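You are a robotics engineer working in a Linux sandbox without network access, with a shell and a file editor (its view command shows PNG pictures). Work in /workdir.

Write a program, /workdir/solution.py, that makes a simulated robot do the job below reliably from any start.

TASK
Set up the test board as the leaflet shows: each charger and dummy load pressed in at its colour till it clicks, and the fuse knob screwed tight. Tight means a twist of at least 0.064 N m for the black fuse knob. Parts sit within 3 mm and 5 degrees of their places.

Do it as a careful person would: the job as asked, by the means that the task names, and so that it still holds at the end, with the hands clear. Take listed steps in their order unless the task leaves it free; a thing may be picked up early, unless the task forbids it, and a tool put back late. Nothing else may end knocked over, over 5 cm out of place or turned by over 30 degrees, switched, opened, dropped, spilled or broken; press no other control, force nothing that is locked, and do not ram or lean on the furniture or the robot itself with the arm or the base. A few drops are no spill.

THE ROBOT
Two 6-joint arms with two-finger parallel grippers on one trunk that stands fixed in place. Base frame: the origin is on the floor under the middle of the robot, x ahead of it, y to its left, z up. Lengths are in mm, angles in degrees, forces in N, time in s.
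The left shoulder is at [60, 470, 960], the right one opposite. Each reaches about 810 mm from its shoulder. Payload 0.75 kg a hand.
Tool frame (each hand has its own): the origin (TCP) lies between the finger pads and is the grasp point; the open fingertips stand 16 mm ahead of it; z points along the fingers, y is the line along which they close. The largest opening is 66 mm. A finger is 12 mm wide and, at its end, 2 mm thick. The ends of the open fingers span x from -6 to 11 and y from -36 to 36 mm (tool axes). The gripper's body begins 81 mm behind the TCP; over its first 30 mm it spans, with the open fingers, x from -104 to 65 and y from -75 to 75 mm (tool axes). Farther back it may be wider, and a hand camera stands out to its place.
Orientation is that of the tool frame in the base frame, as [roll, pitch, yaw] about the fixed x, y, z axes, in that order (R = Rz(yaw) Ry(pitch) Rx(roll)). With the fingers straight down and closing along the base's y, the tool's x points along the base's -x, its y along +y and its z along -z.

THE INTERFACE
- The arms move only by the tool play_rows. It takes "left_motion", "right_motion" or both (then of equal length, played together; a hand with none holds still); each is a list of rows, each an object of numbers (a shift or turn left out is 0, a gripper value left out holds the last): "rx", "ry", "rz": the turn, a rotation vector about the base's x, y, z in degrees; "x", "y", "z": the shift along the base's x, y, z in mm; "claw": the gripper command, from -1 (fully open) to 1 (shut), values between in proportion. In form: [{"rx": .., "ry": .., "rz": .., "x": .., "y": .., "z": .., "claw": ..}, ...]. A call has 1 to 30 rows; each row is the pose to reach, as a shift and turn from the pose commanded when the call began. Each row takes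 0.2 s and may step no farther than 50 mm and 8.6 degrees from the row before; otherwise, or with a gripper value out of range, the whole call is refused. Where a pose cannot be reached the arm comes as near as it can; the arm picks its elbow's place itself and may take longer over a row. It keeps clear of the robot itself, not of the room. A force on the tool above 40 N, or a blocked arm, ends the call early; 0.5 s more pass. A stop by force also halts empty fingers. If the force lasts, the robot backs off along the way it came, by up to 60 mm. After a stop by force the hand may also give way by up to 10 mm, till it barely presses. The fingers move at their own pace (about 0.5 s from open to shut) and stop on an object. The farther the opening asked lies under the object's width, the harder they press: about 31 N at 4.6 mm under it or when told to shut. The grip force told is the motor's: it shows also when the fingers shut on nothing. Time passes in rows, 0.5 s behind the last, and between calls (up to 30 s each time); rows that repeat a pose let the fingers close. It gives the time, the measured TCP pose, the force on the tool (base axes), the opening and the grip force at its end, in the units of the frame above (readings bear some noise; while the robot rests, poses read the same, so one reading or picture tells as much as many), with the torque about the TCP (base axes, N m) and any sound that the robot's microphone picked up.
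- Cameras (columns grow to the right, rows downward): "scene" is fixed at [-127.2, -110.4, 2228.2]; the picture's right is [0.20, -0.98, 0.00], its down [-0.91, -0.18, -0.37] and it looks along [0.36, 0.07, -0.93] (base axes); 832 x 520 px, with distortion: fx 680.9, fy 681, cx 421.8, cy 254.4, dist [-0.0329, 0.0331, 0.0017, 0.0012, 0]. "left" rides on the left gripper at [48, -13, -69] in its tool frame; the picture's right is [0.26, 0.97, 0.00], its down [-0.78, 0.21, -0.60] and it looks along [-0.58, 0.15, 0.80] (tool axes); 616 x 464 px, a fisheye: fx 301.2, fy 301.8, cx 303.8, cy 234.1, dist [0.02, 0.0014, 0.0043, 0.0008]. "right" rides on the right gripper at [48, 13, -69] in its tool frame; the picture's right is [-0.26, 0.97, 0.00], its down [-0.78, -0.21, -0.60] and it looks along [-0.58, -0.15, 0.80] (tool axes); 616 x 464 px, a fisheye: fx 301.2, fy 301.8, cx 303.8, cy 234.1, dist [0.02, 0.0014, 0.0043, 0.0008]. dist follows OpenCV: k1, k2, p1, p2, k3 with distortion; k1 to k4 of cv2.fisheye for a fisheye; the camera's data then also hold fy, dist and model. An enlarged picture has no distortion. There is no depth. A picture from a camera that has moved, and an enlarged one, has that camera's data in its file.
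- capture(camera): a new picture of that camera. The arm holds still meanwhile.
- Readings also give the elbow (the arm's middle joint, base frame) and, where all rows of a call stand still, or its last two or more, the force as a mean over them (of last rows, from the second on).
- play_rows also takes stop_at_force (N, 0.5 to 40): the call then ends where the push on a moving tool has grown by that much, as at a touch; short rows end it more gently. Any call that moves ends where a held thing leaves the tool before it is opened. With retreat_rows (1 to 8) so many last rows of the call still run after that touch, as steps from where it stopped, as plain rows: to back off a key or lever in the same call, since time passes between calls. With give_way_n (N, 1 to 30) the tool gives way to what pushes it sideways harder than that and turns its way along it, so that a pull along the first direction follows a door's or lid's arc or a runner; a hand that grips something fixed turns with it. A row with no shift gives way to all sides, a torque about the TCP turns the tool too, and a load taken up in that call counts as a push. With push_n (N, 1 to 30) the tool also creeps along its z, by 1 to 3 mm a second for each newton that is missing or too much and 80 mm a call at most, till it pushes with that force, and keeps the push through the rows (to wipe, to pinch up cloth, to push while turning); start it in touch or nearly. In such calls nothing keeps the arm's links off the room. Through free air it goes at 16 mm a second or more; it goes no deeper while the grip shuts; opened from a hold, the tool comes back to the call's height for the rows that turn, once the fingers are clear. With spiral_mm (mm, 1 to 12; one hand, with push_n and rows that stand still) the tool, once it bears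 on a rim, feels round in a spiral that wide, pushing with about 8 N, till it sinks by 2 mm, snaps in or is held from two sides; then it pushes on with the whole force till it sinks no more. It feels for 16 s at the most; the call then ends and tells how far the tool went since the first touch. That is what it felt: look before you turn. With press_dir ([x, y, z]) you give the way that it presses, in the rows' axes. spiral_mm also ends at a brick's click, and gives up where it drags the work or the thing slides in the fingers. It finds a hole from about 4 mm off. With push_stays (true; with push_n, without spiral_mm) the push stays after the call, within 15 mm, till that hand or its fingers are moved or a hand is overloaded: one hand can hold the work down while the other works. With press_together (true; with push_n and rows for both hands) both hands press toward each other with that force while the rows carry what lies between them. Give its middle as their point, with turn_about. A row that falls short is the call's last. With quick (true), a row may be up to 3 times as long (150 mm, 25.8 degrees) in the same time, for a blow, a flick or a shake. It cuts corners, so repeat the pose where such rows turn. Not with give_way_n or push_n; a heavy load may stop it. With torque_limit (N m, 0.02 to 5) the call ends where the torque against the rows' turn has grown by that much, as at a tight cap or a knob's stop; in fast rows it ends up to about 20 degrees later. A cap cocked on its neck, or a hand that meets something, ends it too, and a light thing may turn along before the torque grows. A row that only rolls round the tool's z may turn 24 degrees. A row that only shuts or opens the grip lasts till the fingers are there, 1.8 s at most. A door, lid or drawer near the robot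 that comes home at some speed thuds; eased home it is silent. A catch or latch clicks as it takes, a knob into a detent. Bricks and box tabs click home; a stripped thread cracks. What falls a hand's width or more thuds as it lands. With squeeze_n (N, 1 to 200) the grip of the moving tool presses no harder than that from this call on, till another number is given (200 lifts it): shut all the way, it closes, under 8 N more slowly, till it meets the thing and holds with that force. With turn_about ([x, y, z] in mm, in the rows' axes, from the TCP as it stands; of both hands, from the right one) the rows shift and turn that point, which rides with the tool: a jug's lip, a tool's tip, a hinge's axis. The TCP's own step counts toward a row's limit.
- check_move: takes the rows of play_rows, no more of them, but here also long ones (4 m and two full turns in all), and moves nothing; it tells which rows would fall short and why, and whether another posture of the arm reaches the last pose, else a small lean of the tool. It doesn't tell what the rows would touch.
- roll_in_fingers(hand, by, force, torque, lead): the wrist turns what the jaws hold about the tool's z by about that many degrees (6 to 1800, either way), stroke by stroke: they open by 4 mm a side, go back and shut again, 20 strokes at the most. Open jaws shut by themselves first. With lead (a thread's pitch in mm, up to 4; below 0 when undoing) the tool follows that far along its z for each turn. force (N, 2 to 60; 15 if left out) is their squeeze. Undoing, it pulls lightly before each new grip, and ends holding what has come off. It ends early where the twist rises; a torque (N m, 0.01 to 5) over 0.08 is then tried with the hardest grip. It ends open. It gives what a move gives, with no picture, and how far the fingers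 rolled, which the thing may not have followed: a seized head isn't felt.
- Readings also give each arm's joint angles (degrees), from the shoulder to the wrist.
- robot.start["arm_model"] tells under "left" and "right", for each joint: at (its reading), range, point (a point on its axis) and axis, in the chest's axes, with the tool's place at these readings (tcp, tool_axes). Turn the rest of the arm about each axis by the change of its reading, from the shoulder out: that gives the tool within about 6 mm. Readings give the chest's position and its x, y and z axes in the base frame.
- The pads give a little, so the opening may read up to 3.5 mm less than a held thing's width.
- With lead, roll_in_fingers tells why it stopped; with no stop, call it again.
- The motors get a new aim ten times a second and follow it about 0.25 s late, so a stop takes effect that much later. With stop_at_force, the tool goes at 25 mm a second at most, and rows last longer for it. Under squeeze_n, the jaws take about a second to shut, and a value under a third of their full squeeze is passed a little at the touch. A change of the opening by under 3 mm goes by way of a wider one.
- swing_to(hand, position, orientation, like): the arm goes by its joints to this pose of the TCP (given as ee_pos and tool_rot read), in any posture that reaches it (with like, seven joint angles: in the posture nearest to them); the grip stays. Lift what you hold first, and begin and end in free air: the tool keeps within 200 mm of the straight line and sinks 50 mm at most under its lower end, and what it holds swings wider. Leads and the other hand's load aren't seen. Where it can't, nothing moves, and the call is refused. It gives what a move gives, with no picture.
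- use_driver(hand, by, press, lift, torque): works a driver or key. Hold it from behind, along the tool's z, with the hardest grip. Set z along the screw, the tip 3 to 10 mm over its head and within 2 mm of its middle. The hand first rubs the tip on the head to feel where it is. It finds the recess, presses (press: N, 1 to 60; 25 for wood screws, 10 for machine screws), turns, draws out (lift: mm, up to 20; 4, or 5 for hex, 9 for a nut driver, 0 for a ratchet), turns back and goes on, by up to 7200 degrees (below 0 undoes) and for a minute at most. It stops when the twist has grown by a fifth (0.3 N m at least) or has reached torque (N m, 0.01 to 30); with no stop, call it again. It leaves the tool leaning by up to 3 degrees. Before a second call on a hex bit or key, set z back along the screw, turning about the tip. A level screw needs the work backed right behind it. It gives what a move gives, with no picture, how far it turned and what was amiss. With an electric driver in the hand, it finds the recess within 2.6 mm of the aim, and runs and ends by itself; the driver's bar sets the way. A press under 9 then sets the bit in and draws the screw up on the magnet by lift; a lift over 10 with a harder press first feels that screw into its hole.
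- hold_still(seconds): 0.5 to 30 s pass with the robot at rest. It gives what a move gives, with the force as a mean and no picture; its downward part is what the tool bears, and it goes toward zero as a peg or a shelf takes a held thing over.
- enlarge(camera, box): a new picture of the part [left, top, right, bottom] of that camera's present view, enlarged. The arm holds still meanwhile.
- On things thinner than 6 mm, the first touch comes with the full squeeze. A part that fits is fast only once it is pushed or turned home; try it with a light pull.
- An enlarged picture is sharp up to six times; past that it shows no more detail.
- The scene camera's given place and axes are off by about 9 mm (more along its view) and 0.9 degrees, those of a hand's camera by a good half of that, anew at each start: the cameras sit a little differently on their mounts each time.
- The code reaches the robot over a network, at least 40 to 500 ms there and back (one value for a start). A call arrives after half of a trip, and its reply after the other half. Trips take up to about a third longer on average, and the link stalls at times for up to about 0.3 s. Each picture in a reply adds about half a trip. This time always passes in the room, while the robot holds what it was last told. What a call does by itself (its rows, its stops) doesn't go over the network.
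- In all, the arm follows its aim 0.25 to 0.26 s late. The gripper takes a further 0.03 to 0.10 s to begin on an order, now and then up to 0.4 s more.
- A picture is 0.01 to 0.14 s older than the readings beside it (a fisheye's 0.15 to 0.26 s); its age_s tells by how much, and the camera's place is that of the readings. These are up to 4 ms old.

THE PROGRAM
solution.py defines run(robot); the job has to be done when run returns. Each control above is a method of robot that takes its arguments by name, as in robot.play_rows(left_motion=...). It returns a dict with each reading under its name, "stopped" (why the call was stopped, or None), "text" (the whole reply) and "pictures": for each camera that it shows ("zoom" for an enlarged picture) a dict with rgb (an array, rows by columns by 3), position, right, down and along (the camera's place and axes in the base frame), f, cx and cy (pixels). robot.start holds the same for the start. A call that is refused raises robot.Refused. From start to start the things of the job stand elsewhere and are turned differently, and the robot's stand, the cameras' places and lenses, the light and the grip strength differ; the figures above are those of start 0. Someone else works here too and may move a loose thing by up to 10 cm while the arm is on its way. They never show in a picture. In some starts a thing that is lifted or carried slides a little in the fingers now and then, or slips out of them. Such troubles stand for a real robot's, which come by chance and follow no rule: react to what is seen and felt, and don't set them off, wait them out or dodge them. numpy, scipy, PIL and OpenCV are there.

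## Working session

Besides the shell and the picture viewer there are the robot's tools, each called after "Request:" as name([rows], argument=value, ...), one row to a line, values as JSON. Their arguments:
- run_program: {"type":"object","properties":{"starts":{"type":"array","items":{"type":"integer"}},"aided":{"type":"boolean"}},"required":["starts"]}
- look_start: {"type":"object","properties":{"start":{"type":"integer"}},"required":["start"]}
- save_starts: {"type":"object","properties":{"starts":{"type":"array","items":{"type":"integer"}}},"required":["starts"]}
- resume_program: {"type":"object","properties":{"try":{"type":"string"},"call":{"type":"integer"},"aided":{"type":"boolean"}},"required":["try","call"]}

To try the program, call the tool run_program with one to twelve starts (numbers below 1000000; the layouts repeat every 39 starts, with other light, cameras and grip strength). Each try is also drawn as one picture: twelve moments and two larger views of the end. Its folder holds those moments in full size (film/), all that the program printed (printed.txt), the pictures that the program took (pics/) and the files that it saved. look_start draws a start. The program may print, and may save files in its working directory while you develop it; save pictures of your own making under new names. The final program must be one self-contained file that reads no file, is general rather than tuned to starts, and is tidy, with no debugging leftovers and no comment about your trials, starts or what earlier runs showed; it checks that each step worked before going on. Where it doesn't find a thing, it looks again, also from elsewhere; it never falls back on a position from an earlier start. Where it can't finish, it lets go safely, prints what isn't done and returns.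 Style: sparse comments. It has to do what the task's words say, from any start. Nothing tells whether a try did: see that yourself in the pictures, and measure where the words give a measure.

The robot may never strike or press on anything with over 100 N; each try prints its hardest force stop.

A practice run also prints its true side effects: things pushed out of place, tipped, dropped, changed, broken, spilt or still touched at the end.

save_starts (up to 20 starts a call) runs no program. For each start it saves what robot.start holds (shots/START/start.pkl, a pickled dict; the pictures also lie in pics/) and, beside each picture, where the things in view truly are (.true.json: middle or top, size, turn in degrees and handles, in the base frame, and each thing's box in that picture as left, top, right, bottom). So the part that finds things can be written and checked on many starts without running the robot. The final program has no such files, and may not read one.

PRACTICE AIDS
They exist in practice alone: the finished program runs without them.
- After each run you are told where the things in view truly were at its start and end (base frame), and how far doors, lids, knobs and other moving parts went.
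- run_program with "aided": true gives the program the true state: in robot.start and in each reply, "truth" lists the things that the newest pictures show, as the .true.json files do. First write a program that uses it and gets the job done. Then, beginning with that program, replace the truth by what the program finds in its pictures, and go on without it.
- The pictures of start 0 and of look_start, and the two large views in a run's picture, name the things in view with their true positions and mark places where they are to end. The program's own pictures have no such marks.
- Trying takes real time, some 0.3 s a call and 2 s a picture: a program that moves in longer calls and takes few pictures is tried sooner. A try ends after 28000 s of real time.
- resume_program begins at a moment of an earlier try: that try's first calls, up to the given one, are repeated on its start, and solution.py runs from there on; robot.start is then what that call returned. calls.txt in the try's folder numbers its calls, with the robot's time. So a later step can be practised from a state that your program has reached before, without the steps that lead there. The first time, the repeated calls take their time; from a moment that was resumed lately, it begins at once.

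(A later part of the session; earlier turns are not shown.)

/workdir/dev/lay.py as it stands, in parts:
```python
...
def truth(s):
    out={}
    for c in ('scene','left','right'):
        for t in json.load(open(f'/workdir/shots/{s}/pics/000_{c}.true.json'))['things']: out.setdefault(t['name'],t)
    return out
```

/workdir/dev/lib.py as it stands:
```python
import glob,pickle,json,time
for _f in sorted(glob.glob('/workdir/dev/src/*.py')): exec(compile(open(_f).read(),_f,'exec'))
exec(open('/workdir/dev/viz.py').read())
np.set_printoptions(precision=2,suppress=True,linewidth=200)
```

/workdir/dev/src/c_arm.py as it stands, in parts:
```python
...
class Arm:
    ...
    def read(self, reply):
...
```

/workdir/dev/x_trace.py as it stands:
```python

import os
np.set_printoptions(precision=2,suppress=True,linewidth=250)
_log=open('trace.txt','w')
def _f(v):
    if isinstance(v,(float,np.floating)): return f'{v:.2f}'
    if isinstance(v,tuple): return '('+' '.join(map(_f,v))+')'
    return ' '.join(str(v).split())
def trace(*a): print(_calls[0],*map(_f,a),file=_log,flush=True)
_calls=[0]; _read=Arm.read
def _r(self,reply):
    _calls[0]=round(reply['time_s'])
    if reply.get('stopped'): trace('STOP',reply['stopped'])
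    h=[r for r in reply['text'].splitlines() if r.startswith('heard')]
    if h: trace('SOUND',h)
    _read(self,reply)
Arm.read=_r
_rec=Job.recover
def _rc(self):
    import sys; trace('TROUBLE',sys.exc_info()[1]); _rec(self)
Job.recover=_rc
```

View /workdir/v/a.png

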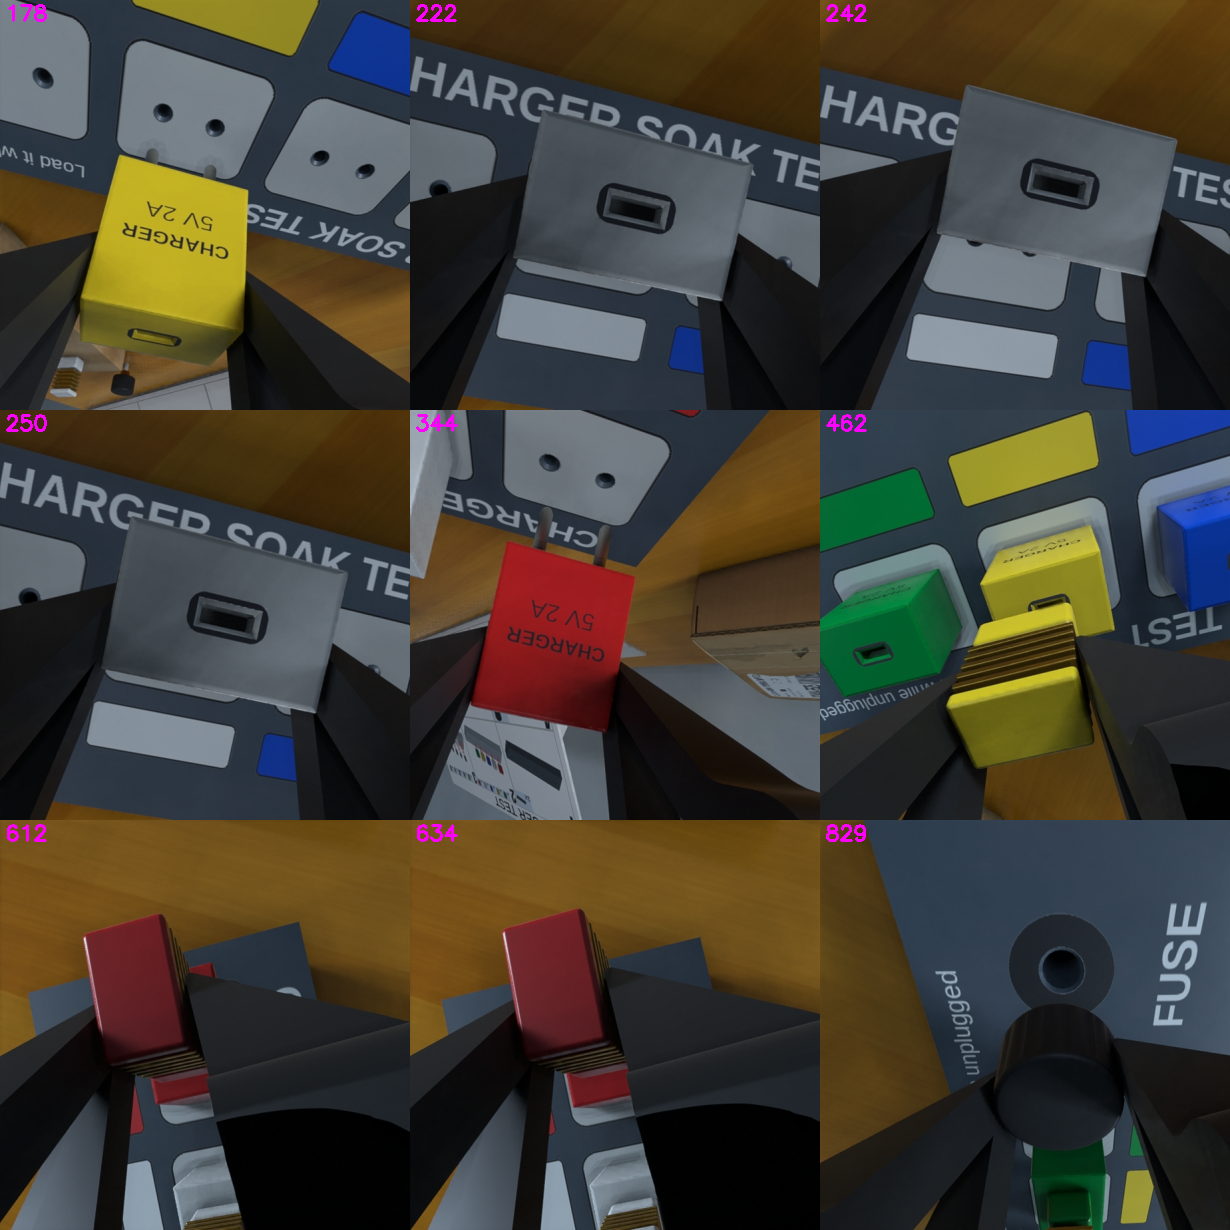

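```bash
cd /workdir/dev; cat mock.py m_run.py lay.py t34.py
```

```text
exec(open('/workdir/dev/lay.py').read())
PAINT=dict(bench=(150,98,22),block=(150,125,100),grey=(60,75,95),white=(170,190,212),red=(170,30,36),green=(20,130,55),blue=(20,60,200),yellow=(170,155,22),black=(24,28,33),metal=(190,200,210),fin=(120,90,30),wall=(100,115,135))
def layout(s):
    t=truth(s); out={}
    for k in range(s,1000,39):
        if k!=s and glob.glob(f'/workdir/shots/{k}'): t={**truth(k),**t}
    if 'blue dummy load' not in t: t['blue dummy load']=dict(t['green dummy load'],centre=list(np.array(t['green dummy load']['centre'])+np.array(t['red dummy load']['centre'])-t['yellow dummy load']['centre']))
    b=t['test board']; out['board']=board_pose((*b['centre'][:2],b['yaw']))
    yaw=t['green dummy load']['yaw']; g,y=np.array(t['green dummy load']['centre']),np.array(t['yellow dummy load']['centre'])
    out['blocks']=[flat_pose(*((g+y)/2)[:2],776,yaw)]
    cb=t['charger block']; out['blocks'].append(flat_pose(*cb['centre'][:2],776,cb['yaw']))
    sh=np.array(t['charger block']['centre'][:2])
    out['roll']=flat_pose(*t['packing tape roll']['centre'][:2],798,0) if 'packing tape roll' in t else None
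    out['parts']={}
    for n,o in t.items():
        K=CHARGER if n.endswith(' charger') else LOAD if 'dummy' in n else KNOB if 'knob' in n else None
        if K is None: continue
        R=rot(Z*o['yaw']); c=np.array(o['centre'],float)
        if o['tilt']:
            R=R@(rot(Y*o['tilt']) if abs(c[2]-768)<1.5 and K is CHARGER else rot(X*o['tilt']*(1 if o['tilt']!=90 or (s+len(n))%2 else -1)))
        out['parts'][n.split()[0]+' '+K.name]=[K,n.split()[0],pose(c-R@(Z*(K.height-K.stem)/2),R)]
    return out
def ground_of(s,W):
    import os; f=f'/workdir/dev/cache_g{s}.npy'
    if os.path.exists(f): return np.load(f)
    st=pickle.load(open(f'/workdir/shots/{s}/start.pkl','rb')); v=View(st['pictures']['scene']); B=W['board']
    fit=fit_board(v,B,True,sigma=(40,40,10,.7,.7,10))
    if fit.share>.6 and gap(fit.T,B)[0]<45: v.T=B@inv(fit.T)@v.T
    m=v.material('bench').astype(np.uint8)
    for P in [apply(B,BOARD_BOX)]+[apply(T,BLOCK_BOX) for T in W['blocks']]+[apply(T,K.hull) for K,c,T in W['parts'].values()]: m|=cv2.dilate(v.mask(P),disc(4))
    g=sample(m,v.project(GRID))>0; x,y=GRID[...,0],GRID[...,1]
    g=cv2.morphologyEx(g.astype(np.uint8),cv2.MORPH_CLOSE,disc(3))>0
    left=W['blocks'][1][1,3]; ys=GRID[0,:,1][g[(x[:,0]>260)&(x[:,0]<700)].mean(0)>.25]; lo=max(ys.min(),-660); hi=min(max(ys.max(),600),lo+1200)
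    front=250 if W['blocks'][1][0,3]>590 else 200
    back=np.array([GRID[np.nonzero(g[:,j])[0].max(),0,0] if g[:,j].any() else 0 for j in range(g.shape[1])]); back=np.maximum(ndimage.median_filter(back,15),610)
    g=(x>front)&(x<back)&(y>lo)&(y<hi); np.save(f,g); return g
class Refused(Exception): pass
class Mock:
    Refused=Refused
    def __init__(s,lay,seed=0,events=()):
        s.rng=np.random.default_rng(seed+lay); s.W=layout(lay); s.ground=ground_of(lay,s.W); s.lay=lay
        st=pickle.load(open(f'/workdir/shots/{lay}/start.pkl','rb')); s.start=st; s.q={}; s.cmd={}; s.w={}; s.off={}; s.cam={}; s.hold={}; s.time=0; s.calls=0; s.pics=0; s.snapped=set(); s.turn=0; s.hits=[]; s.events=dict(events); s.squeeze=200; s.carried=0
        for side in SIDES:
            R=Rotation.from_euler('xyz',st[side+'_tool_rot'],degrees=True).as_matrix(); T=pose(st[side+'_ee_pos'],R)
            s.q[side]=inverse(side,T); s.cmd[side]=s.q[side].copy(); s.w[side]=66.; s.hold[side]=None
            s.off[side]=s.rng.normal(size=6)*(1.5,.2,.2,2,2,2); s.cam[side]=(inv(T)@View(st['pictures'][side]).T,pose(s.rng.normal(size=3)*3,rot(s.rng.normal(size=3)*.2)))
        s.heard=[]; s.twist=0
    def tool(s,side): return forward(side,s.q[side]+s.off[side])
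    def reply(s,stopped=None):
        s.calls+=1; r=dict(stopped=stopped,time_s=s.time,text=('heard: '+' '.join(s.heard)) if s.heard else '',pictures={}); s.heard=[]
        for side in SIDES:
            T=forward(side,s.q[side]); r[side+'_ee_pos']=T[:3,3].round(1).tolist(); r[side+'_tool_rot']=Rotation.from_matrix(T[:3,:3]).as_euler('xyz',degrees=True).round(1).tolist()
            r[side+'_ft_force']=[0,0,0]; r[side+'_ft_torque']=[0,0,s.twist]; r[side+'_gripper_width']=s.w[side]-(1 if s.hold[side] else 0); r[side+'_grip_force']=0
        return r
    def swing_to(s,hand,position,orientation,like=None):
        s.cmd[hand]=s.q[hand].copy(); return s.reply()
    def hold_still(s,seconds): return s.reply()
    def seat(s,name):
        K,c,T=s.W['parts'][name]; B=s.W['board']
        return B@pose(FUSE if K is KNOB else SOCKETS[c]+Z*44*(K is LOAD))
    def check(s,side):
        pts=apply(s.tool(side),np.vstack([(FINGER_POINTS+Y*s.w[side]/2)*(1,k,1) for k in(1,-1)]+[BODY_POINTS*(.94,.94,1)])); h=s.hold[side]
        if h: K,c,T=s.W['parts'][h[0]]; pts=np.vstack([pts,apply(T,shell(K.low+1.5,K.high-1.5,9))])
        if pts[:,2].min()<750: s.hits.append('table')
        if (~s.ground[cells(pts)]&(pts[:,0]>600)&(pts[:,2]<1000)).any(): s.hits.append('clutter')
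        things=[(n,T,K.low*(.75 if K is KNOB else 1),K.high*((.75,.75,1) if K is KNOB else 1)) for n,(K,c,T) in s.W['parts'].items() if not h or n!=h[0]]+[('block',T,*BLOCK_BOX[[0,-1]]) for T in s.W['blocks']]
        if s.w[side]>3 or h: things.append(('board',s.W['board'],*BOARD_BOX[[0,-1]]))
        for n,T,lo,hi in things:
            p=apply(inv(T),pts)
            if np.all((p>lo+.7)&(p<hi-.7),1).any(): s.hits.append(n)
    def drop(s,side,scatter=0):
        name=s.hold[side][0]; s.hold[side]=None; K,c,T=s.W['parts'][name]
        if scatter:
            for _ in range(500):
                p=T[:2,3]+s.rng.normal(size=2)*(scatter+_); t=Bench(); t.board,t.blocks,t.roll=s.W['board'],s.W['blocks'],s.W['roll']
                for P in t.parts: P.T=s.W['parts'][P.name][2] if P.name!=name else None
                t.bare=s.ground
                if Relief(t.heights(),(44,)).room(pose((*p,755)),np.zeros((1,3))): break
            R=rot(Z*s.rng.uniform(0,360))@rot(X*90); s.W['parts'][name][2]=pose(np.r_[p,750+K.half[1]]-R@K.middle,R)
        elif gap(T,s.seat(name))[0]>8: s.W['parts'][name][2]=shifted(T,Z*(750-apply(T,K.hull)[:,2].min()))
    def step(s,side,cmd,claw):
        old=s.q[side]; s.cmd[side]=cmd; out=norm((chain(side,cmd)[1]-shoulder(side))[:2])/400-1
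        aim=cmd+np.array([0,.68*out+.5,.3,0,0,0]); f=FRICTION*(1,1+.6*out,1,1,1,1); q=np.clip(old,aim-f,aim+f); q=q+(q!=old)*s.rng.normal(size=6)*.03
        s.q[side]=q; h=s.hold[side]
        if h:
            K,c,T0=s.W['parts'][h[0]]; T=s.tool(side)@h[1]; S=s.seat(h[0]); e=inv(S)@T; inside=K.stem-(inv(S)@T0)[2,3]>2 and norm((inv(S)@T0)[:2,3])<3
            if K is KNOB and inside and abs(q[5]-old[5])>2:
                s.turn+=q[5]-old[5]; s.twist=.25 if s.turn>735 else .1; s.turn=min(s.turn,736); s.W['parts'][h[0]][2]=shifted(S,Z*4*(1-s.turn/736)); h[1]=inv(s.tool(side))@s.W['parts'][h[0]][2]
            else:
                if norm(e[:2,3])<20 and e[2,3]<K.stem:
                    ok=inside or norm(apply(e,K.tip)[:2])<1.4; floor=(4*(1-s.turn/736) if K is KNOB else 0) if ok else K.stem
                    if ok and e[2,3]<-6 and K is not KNOB and h[0] not in s.snapped: s.snapped.add(h[0]); s.heard.append('snap')
                    if ok: yaw=heading(e[:3,0]); T=S@flat_pose(0,0,max(e[2,3],floor),yaw if K is KNOB else 180*round(yaw/180))
                    else: T=shifted(T,Z*(floor-e[2,3]))
                    s.q[side]=inverse(side,T@inv(h[1]))-s.off[side]
                s.W['parts'][h[0]][2]=T; s.carried+=1
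                if s.events.get(s.carried)=='slip': s.drop(side,40); return 'the held thing has left the hand'
                if s.events.get(s.carried)=='slide': h[1]=turned(shifted(h[1],Z*2),Y*12,PAD)
        if claw is not None:
            w=(1-claw)/2*66
            if h and w>s.w[side]+1: s.drop(side)
            elif h: w=s.w[side]
            elif w<s.w[side]:
                for n,(K,c,T) in s.W['parts'].items():
                    H=inv(s.tool(side))@T; p=apply(inv(H),PAD); k=np.abs(H[1,:3]).argmax()
                    if np.all((p>K.low-1)&(p<K.high+1)) and w<2*K.half[min(k,1)]:
                        w=2*K.half[min(k,1)]; y=unit(H[1,:3]*(1,1,0)) @ H[:3,:3].T if K is KNOB else H[:3,k]*np.sign(H[1,k]); H=turned(H,turn_onto(y,Y),PAD); H[1,3]-=apply(H,K.middle)[1]; s.hold[side]=[n,H]
            s.w[side]=w
        s.check(side)
    def play_rows(s,left_motion=None,right_motion=None,**o):
        M={k:m for k,m in (('left',left_motion),('right',right_motion)) if m}; T0={k:forward(k,s.cmd[k]) for k in M}; s.twist=0
        for i in range(len(left_motion or right_motion)):
            s.time+=.2
            for k,m in M.items():
                r=m[i]; T=pose(T0[k][:3,3]+(r['x'],r['y'],r['z']),rot([r['rx'],r['ry'],r['rz']])@T0[k][:3,:3]); d,a=gap(T,forward(k,s.cmd[k]))
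                if d>50 or a>8.6 or len(m)>30: raise Refused('row too long')
                stop=s.step(k,inverse(k,T),r.get('claw'))
                if stop: return s.reply(stop)
        s.time+=.8; return s.reply()
    def enlarge(s,camera,box):
        s.pics+=1; lens=s.start['pictures'][camera]; l,t,r,b=box; k=min(616/(r-l),464/(b-t)); size=np.array([616,616]); l,r=(l+r)/2-max(r-l,b-t)/2,(l+r)/2+max(r-l,b-t)/2
        d=(np.array([l+r,t+b])/2-(lens['cx'],lens['cy']))/lens['f']; R=rot(np.degrees(np.r_[-d[1],d[0],0]))
        told=s.cam[camera][0]@pose(R=R); f=size[0]/2/np.tan((r-l)/2/lens['f'])
        def pic(T,rgb,m=1): return dict(rgb=rgb,f=f*m,cx=size[0]*m/2-.5,cy=size[1]*m/2-.5,position=T[:3,3],right=T[:3,0],down=T[:3,1],along=T[:3,2])
        v=View(pic(s.tool(camera)@s.cam[camera][1]@told,np.zeros((size[1]*2,size[0]*2,3),np.uint8),2)); im=s.render(v,camera)
        im=cv2.resize(im,tuple(size),interpolation=cv2.INTER_AREA); im=np.clip(cv2.GaussianBlur(im,(0,0),.6)+s.rng.normal(size=im.shape)*1.5,0,255).astype(np.uint8)
        out=s.reply(); out['pictures']['zoom']=pic(forward(camera,s.q[camera])@told,im); s.last=im; return out
    def render(s,v,side):
        u=np.stack(np.meshgrid(np.arange(0,v.size[0],2),np.arange(0,v.size[1],2)),-1); rays=np.dstack([(u-v.centre)/v.f,np.ones(u.shape[:2])])@v.T[:3,:3].T
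        p=v.eye+rays*((750-v.eye[2])/np.minimum(rays[...,2:],-1e-3)); im=np.where(s.ground[cells(p)][...,None],PAINT['bench'],PAINT['wall']).astype(np.uint8); im=cv2.resize(im,tuple(v.size))
        def poly(P,c,k=1):
            P=P[(P-v.eye)@v.T[:3,2]>3]
            if len(P)>2: cv2.fillConvexPoly(im,np.round(v.outline(P)*8).astype(np.int32),tuple(float(a*k) for a in PAINT[c]),shift=3)
        def box(T,lo,hi,c):
            C=corners(lo,hi); e=apply(inv(T),v.eye)
            for k in range(3):
                for b,sg in ((lo,-1),(hi,1)):
                    if (e[k]-b[k])*sg>0: poly(apply(T,C[C[:,k]==b[k]]),c,.72+.28*T[2,k]*sg+.08*T[0,k]*sg)
        def rod(T,foot,r,l,c):
            A=[apply(T,circle(np.array(foot)+Z*z,r,28)[:,:3]) for z in(0,l)]; poly(np.vstack(A),c,.7); e=apply(inv(T),v.eye)[2]-foot[2]
            if e>l or e<0: poly(A[int(e>l)],c)
        flat=lambda T,c,h,col:poly(apply(T,corners(c-(*h,0),c+(*h,0))),col); dot=lambda T,c,r,col:poly(apply(T,circle(c,r,20)[:,:3]),col)
        def board(B):
            box(B,*BOARD_BOX[[0,-1]],'grey'); dot(B,FUSE,15.8,'black')
            for c,k in SOCKETS.items(): flat(B,k-.11*Y,(24.26,20.3),'white'); flat(B,k-36.13*Y,(24.49,7.5),c); dot(B,k-9.5*X,3.15,'black'); dot(B,k+9.5*X,3.15,'black')
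        def part(K,c,T):
            e=apply(inv(T),v.eye); z=T[2,3]; sunk=T[2,2]>.95 and apply(T,K.tip)[2]<775 and z>772 or T[2,2]>.95 and gap(T,s.seat(c+' '+K.name))[0]<5
            def stem():
                if sunk: return
                if K is CHARGER: [rod(T,X*x+K.tip,2,19,'metal') for x in(-9.5,9.5)]
                elif K is LOAD: box(T,*K.stem_box[[0,-1]],'metal')
                else: rod(T,K.tip,2.5,11,'metal'); rod(T,-8*Z,5,8,'fin')
            if e[2]>0: stem()
            if K is KNOB: rod(T,Z*0,13,18,c)
            elif K is CHARGER:
                box(T,K.low,K.high,c)
                if e[2]>44: flat(T,Z*44,(6.6,3.3),'grey')
            else:
                L=[(0,12,c),(34,38,c)]+[(z-.7,z+.7,'fin') for z in range(15,32,4)]; box(T,np.array([-9,-5,12.]),np.array([9,5,34.]),'black')
                for a,b,col in sorted(L,key=lambda l:-abs(l[0]-e[2])): box(T,np.r_[-K.half,a],np.r_[K.half,b],col)
            if e[2]<=0: stem()
        items=[(0,lambda T=T:box(T,*BLOCK_BOX[[0,-1]],'block'),apply(T,BLOCK_BOX),T,BLOCK_BOX) for T in s.W['blocks']]+[(0,lambda:board(s.W['board']),None,s.W['board'],BOARD_BOX)]
        if s.W['roll'] is not None: R=s.W['roll']; items.append((0,lambda:(rod(R,-48*Z,60,48,'yellow'),dot(R,Z*0,38,'wall'),dot(R,-Z*20,25,'bench')),None,R,corners((-45,-45,-48),(45,45,0))))
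        ps=sorted(s.W['parts'].values(),key=lambda p:-norm(apply(p[2],p[0].middle)-v.eye)); under=lambda p:any(behind_box(apply(inv(T),v.eye),apply(inv(T)@p[2],p[0].body*(.9,.9,.8)+Z*3),*b[[0,-1]]).any() for _,_,_,T,b in items)
        for p in ps:
            if under(p): part(*p)
        for it in items: it[1]()
        for p in ps:
            if not under(p): part(*p)
        for k in(1,-1): poly(apply(s.tool(side),(FINGER_POINTS+Y*s.w[side]/2)*(1,k,1)),'black',1.3)
        return im
def true_job(r):
    job=Job(r); b=job.bench; W=r.W; b.board,b.blocks,b.roll=W['board'],W['blocks'],W['roll']; b.bare=r.ground.copy(); b.seen[:]=True
    for P in b.parts: P.T=W['parts'][P.name][2]; P.sunk=abs(P.T[2,3]-776)<1.5 and P.T[2,2]>.99; P.sure=True
    for sd in b.solids(): b.bare|=cv2.dilate(footprint(sd).astype(np.uint8),disc(2))>0
    return job
exec(open('lib.py').read()); exec(open('mock.py').read())
import sys,traceback,os
os.makedirs('/tmp/mk',exist_ok=True); os.chdir('/tmp/mk')
def shove(self,push,steps,arm,posture):
    r=arm.robot; start=self.bench.board; ready=start@push.face@pose(-X*STANDOFF)@PUSHERS[posture]
    self.travel(arm,arm.joints(shifted(ready,Z*70)),0); arm.move(ready,12); arm.move(shifted(ready,Z*70),12)
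    old=r.W['board']; new=push.boards(old,[steps+r.rng.normal()*.1])[0]; new=shifted(new,r.rng.normal(size=3)*(2,2,0)); r.W['board']=new
    for P in self.bench.mounted(): r.W['parts'][P.name][2]=new@inv(old)@r.W['parts'][P.name][2]
    self.bench.set_board(push.boards(start,[steps])[0]); self.find_board(); trace('found',place_of(self.bench.board),place_of(new))
Job.shove=shove
src=open('/workdir/dev/x_trace.py').read(); R0,C0=Arm.read,Job.recover
for a in sys.argv[1:]:
    s,*ev=a.split(':'); s=int(s); Arm.read,Job.recover=R0,C0; exec(src.replace('trace.txt',f'trace{s}.txt'))
    r=Mock(s,events={int(e[1:]):dict(d='slip',s='slide')[e[0]] for e in ev}); t=time.time()
    try: run(r)
    except Exception: traceback.print_exc(limit=-3)
    print('==',s,f'cpu {time.time()-t:.0f} calls {r.calls} pics {r.pics} snapped {len(r.snapped)} turn {r.turn:.0f}',{h:r.hits.count(h) for h in set(r.hits)},flush=True)
import json,glob
def truth(s):
    out={}
    for c in ('scene','left','right'):
        for t in json.load(open(f'/workdir/shots/{s}/pics/000_{c}.true.json'))['things']: out.setdefault(t['name'],t)
    return out
exec(open('lib.py').read()); exec(open('mock.py').read())
import sys
for s in map(int,sys.argv[1:]):
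    job=true_job(Mock(s)); b=job.bench; t=time.time(); pl=Placing(b,job.arms,b.parts); c0=pl.costs(b.board[None])[0]; c,steps=pl.search(); B=b.board
    for sw,a,arm,k in steps: B=sw.boards(B,[a])[0]
    print(s,place_of(b.board).round(),round(c0),'->',place_of(B).round(),round(c),' '.join(f"{PUSHES.index(sw)}{arm.side[0]}{a}" for sw,a,arm,k in steps),round(time.time()-t),end=' | ')
    b.board=B; out=[]
    for P in b.parts:
        p=Planner(b,job.arms,P); d=p.direct()
        if d.merit>-99: out.append(f"{d.merit:.0f}")
        else: d=p.indirect(job.random); out.append(f"({d.merit:.0f})")
        P.T=B@P.seat; P.done=True
    print(*out,round(time.time()-t),flush=True)
```

```bash
cd /workdir/dev; cat > t40.py <<'E'
exec(open('lay.py').read())
import collections
names=collections.defaultdict(list)
for s in range(39):
    for n,t in truth(s).items():
        if not any(k in n for k in ('dummy','fuse knob','test board')) and not n.endswith(' charger') and 'block' not in n: names[n].append((s,t['centre'],t.get('size'),t.get('yaw')))
for n,v in names.items(): print(n,len(v),v[:3])
E
python3 t40.py | cut -c1-330; cat t36.py
```

```text
free end of the full spare tape roll 6 [(0, [274.0, 790.0, 984.0], None, None), (3, [374.0, 689.0, 984.0], None, None), (7, [324.0, 789.0, 984.0], None, None)]
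packing tape roll 10 [(0, [535.0, 604.0, 774.0], [120.0, 120.0, 48.0], -77.0), (2, [550.0, 503.0, 774.0], [120.0, 120.0, 48.0], -88.0), (3, [680.0, 507.0, 774.0], [120.0, 120.0, 48.0], -82.0)]
full spare tape roll 1 [(0, [260.0, 850.0, 984.0], [120.0, 120.0, 48.0], -90.0)]
small flat box lid 3 [(2, [713.0, 481.0, 784.0], None, None), (8, [713.0, 531.0, 784.0], None, None), (19, [713.0, 481.0, 784.0], None, None)]
exec(open('lib.py').read()); exec(open('mock.py').read())
class NoRelief:
    def room(s,t,p): return np.full(len(t),10)
ims=[]
for s,n in ((0,'white'),(3,'white'),(3,'yellow'),(6,'white'),(7,'white'),(8,'blue'),(9,'green'),(13,'white'),(17,'blue'),(23,'green'),(28,'yellow'),(29,'blue')):
    job=true_job(Mock(s)); b=job.bench; P=[p for p in b.parts if p.name==n+' charger'][0]; arm=job.arms[0]; p=Planner(b,job.arms,P)
    m,tools,op=p.grasps.merits(arm,P.T,NoRelief(),p.grasps.lean>=0,True); k=(m-.1*p.grasps.rank).argmax()
    H=b.heights(); im=cv2.applyColorMap(np.clip((H-750)*2.5,0,255).astype(np.uint8),cv2.COLORMAP_VIRIDIS); i,j=cells(P.T[:3,3]); im=cv2.resize(im,None,fx=2,fy=2,interpolation=cv2.INTER_NEAREST)
    pts=apply(tools[k],hand_points(p.grasps.width[k]+8)); bad=pts[:,2]<p.relief.layers[cells(pts)][:,0]
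    for q,bb in zip(pts,bad):
        if bb or q[2]<800: cv2.circle(im,(int(q[1]-GRID_LOW[1]),int(q[0]-GRID_LOW[0])),1,(0,0,255) if bb else (255,255,255),-1)
    ims.append(cv2.getRectSubPix(im,(300,300),(float(2*j),float(2*i)))[::-1,::-1].copy()); cv2.putText(ims[-1],f"{s} {n} lean {p.grasps.lean[k]}",(5,15),0,.5,(255,255,255))
sheet(ims,4)
```

```bash
cd /workdir; python3 - <<'E'
import cv2,numpy as np
ims=[]
for s in (15,38,20,26,29,34):
    im=cv2.imread(f'shots/{s}/pics/000_scene.png'); im=cv2.resize(im,None,fx=.8,fy=.8,interpolation=cv2.INTER_AREA); cv2.putText(im,str(s),(5,25),0,0.9,(255,0,255),2); ims.append(im)
cv2.imwrite('v/a.png',np.vstack([np.hstack(ims[i:i+2]) for i in (0,2,4)]))
E
```

```text
(no output)
```

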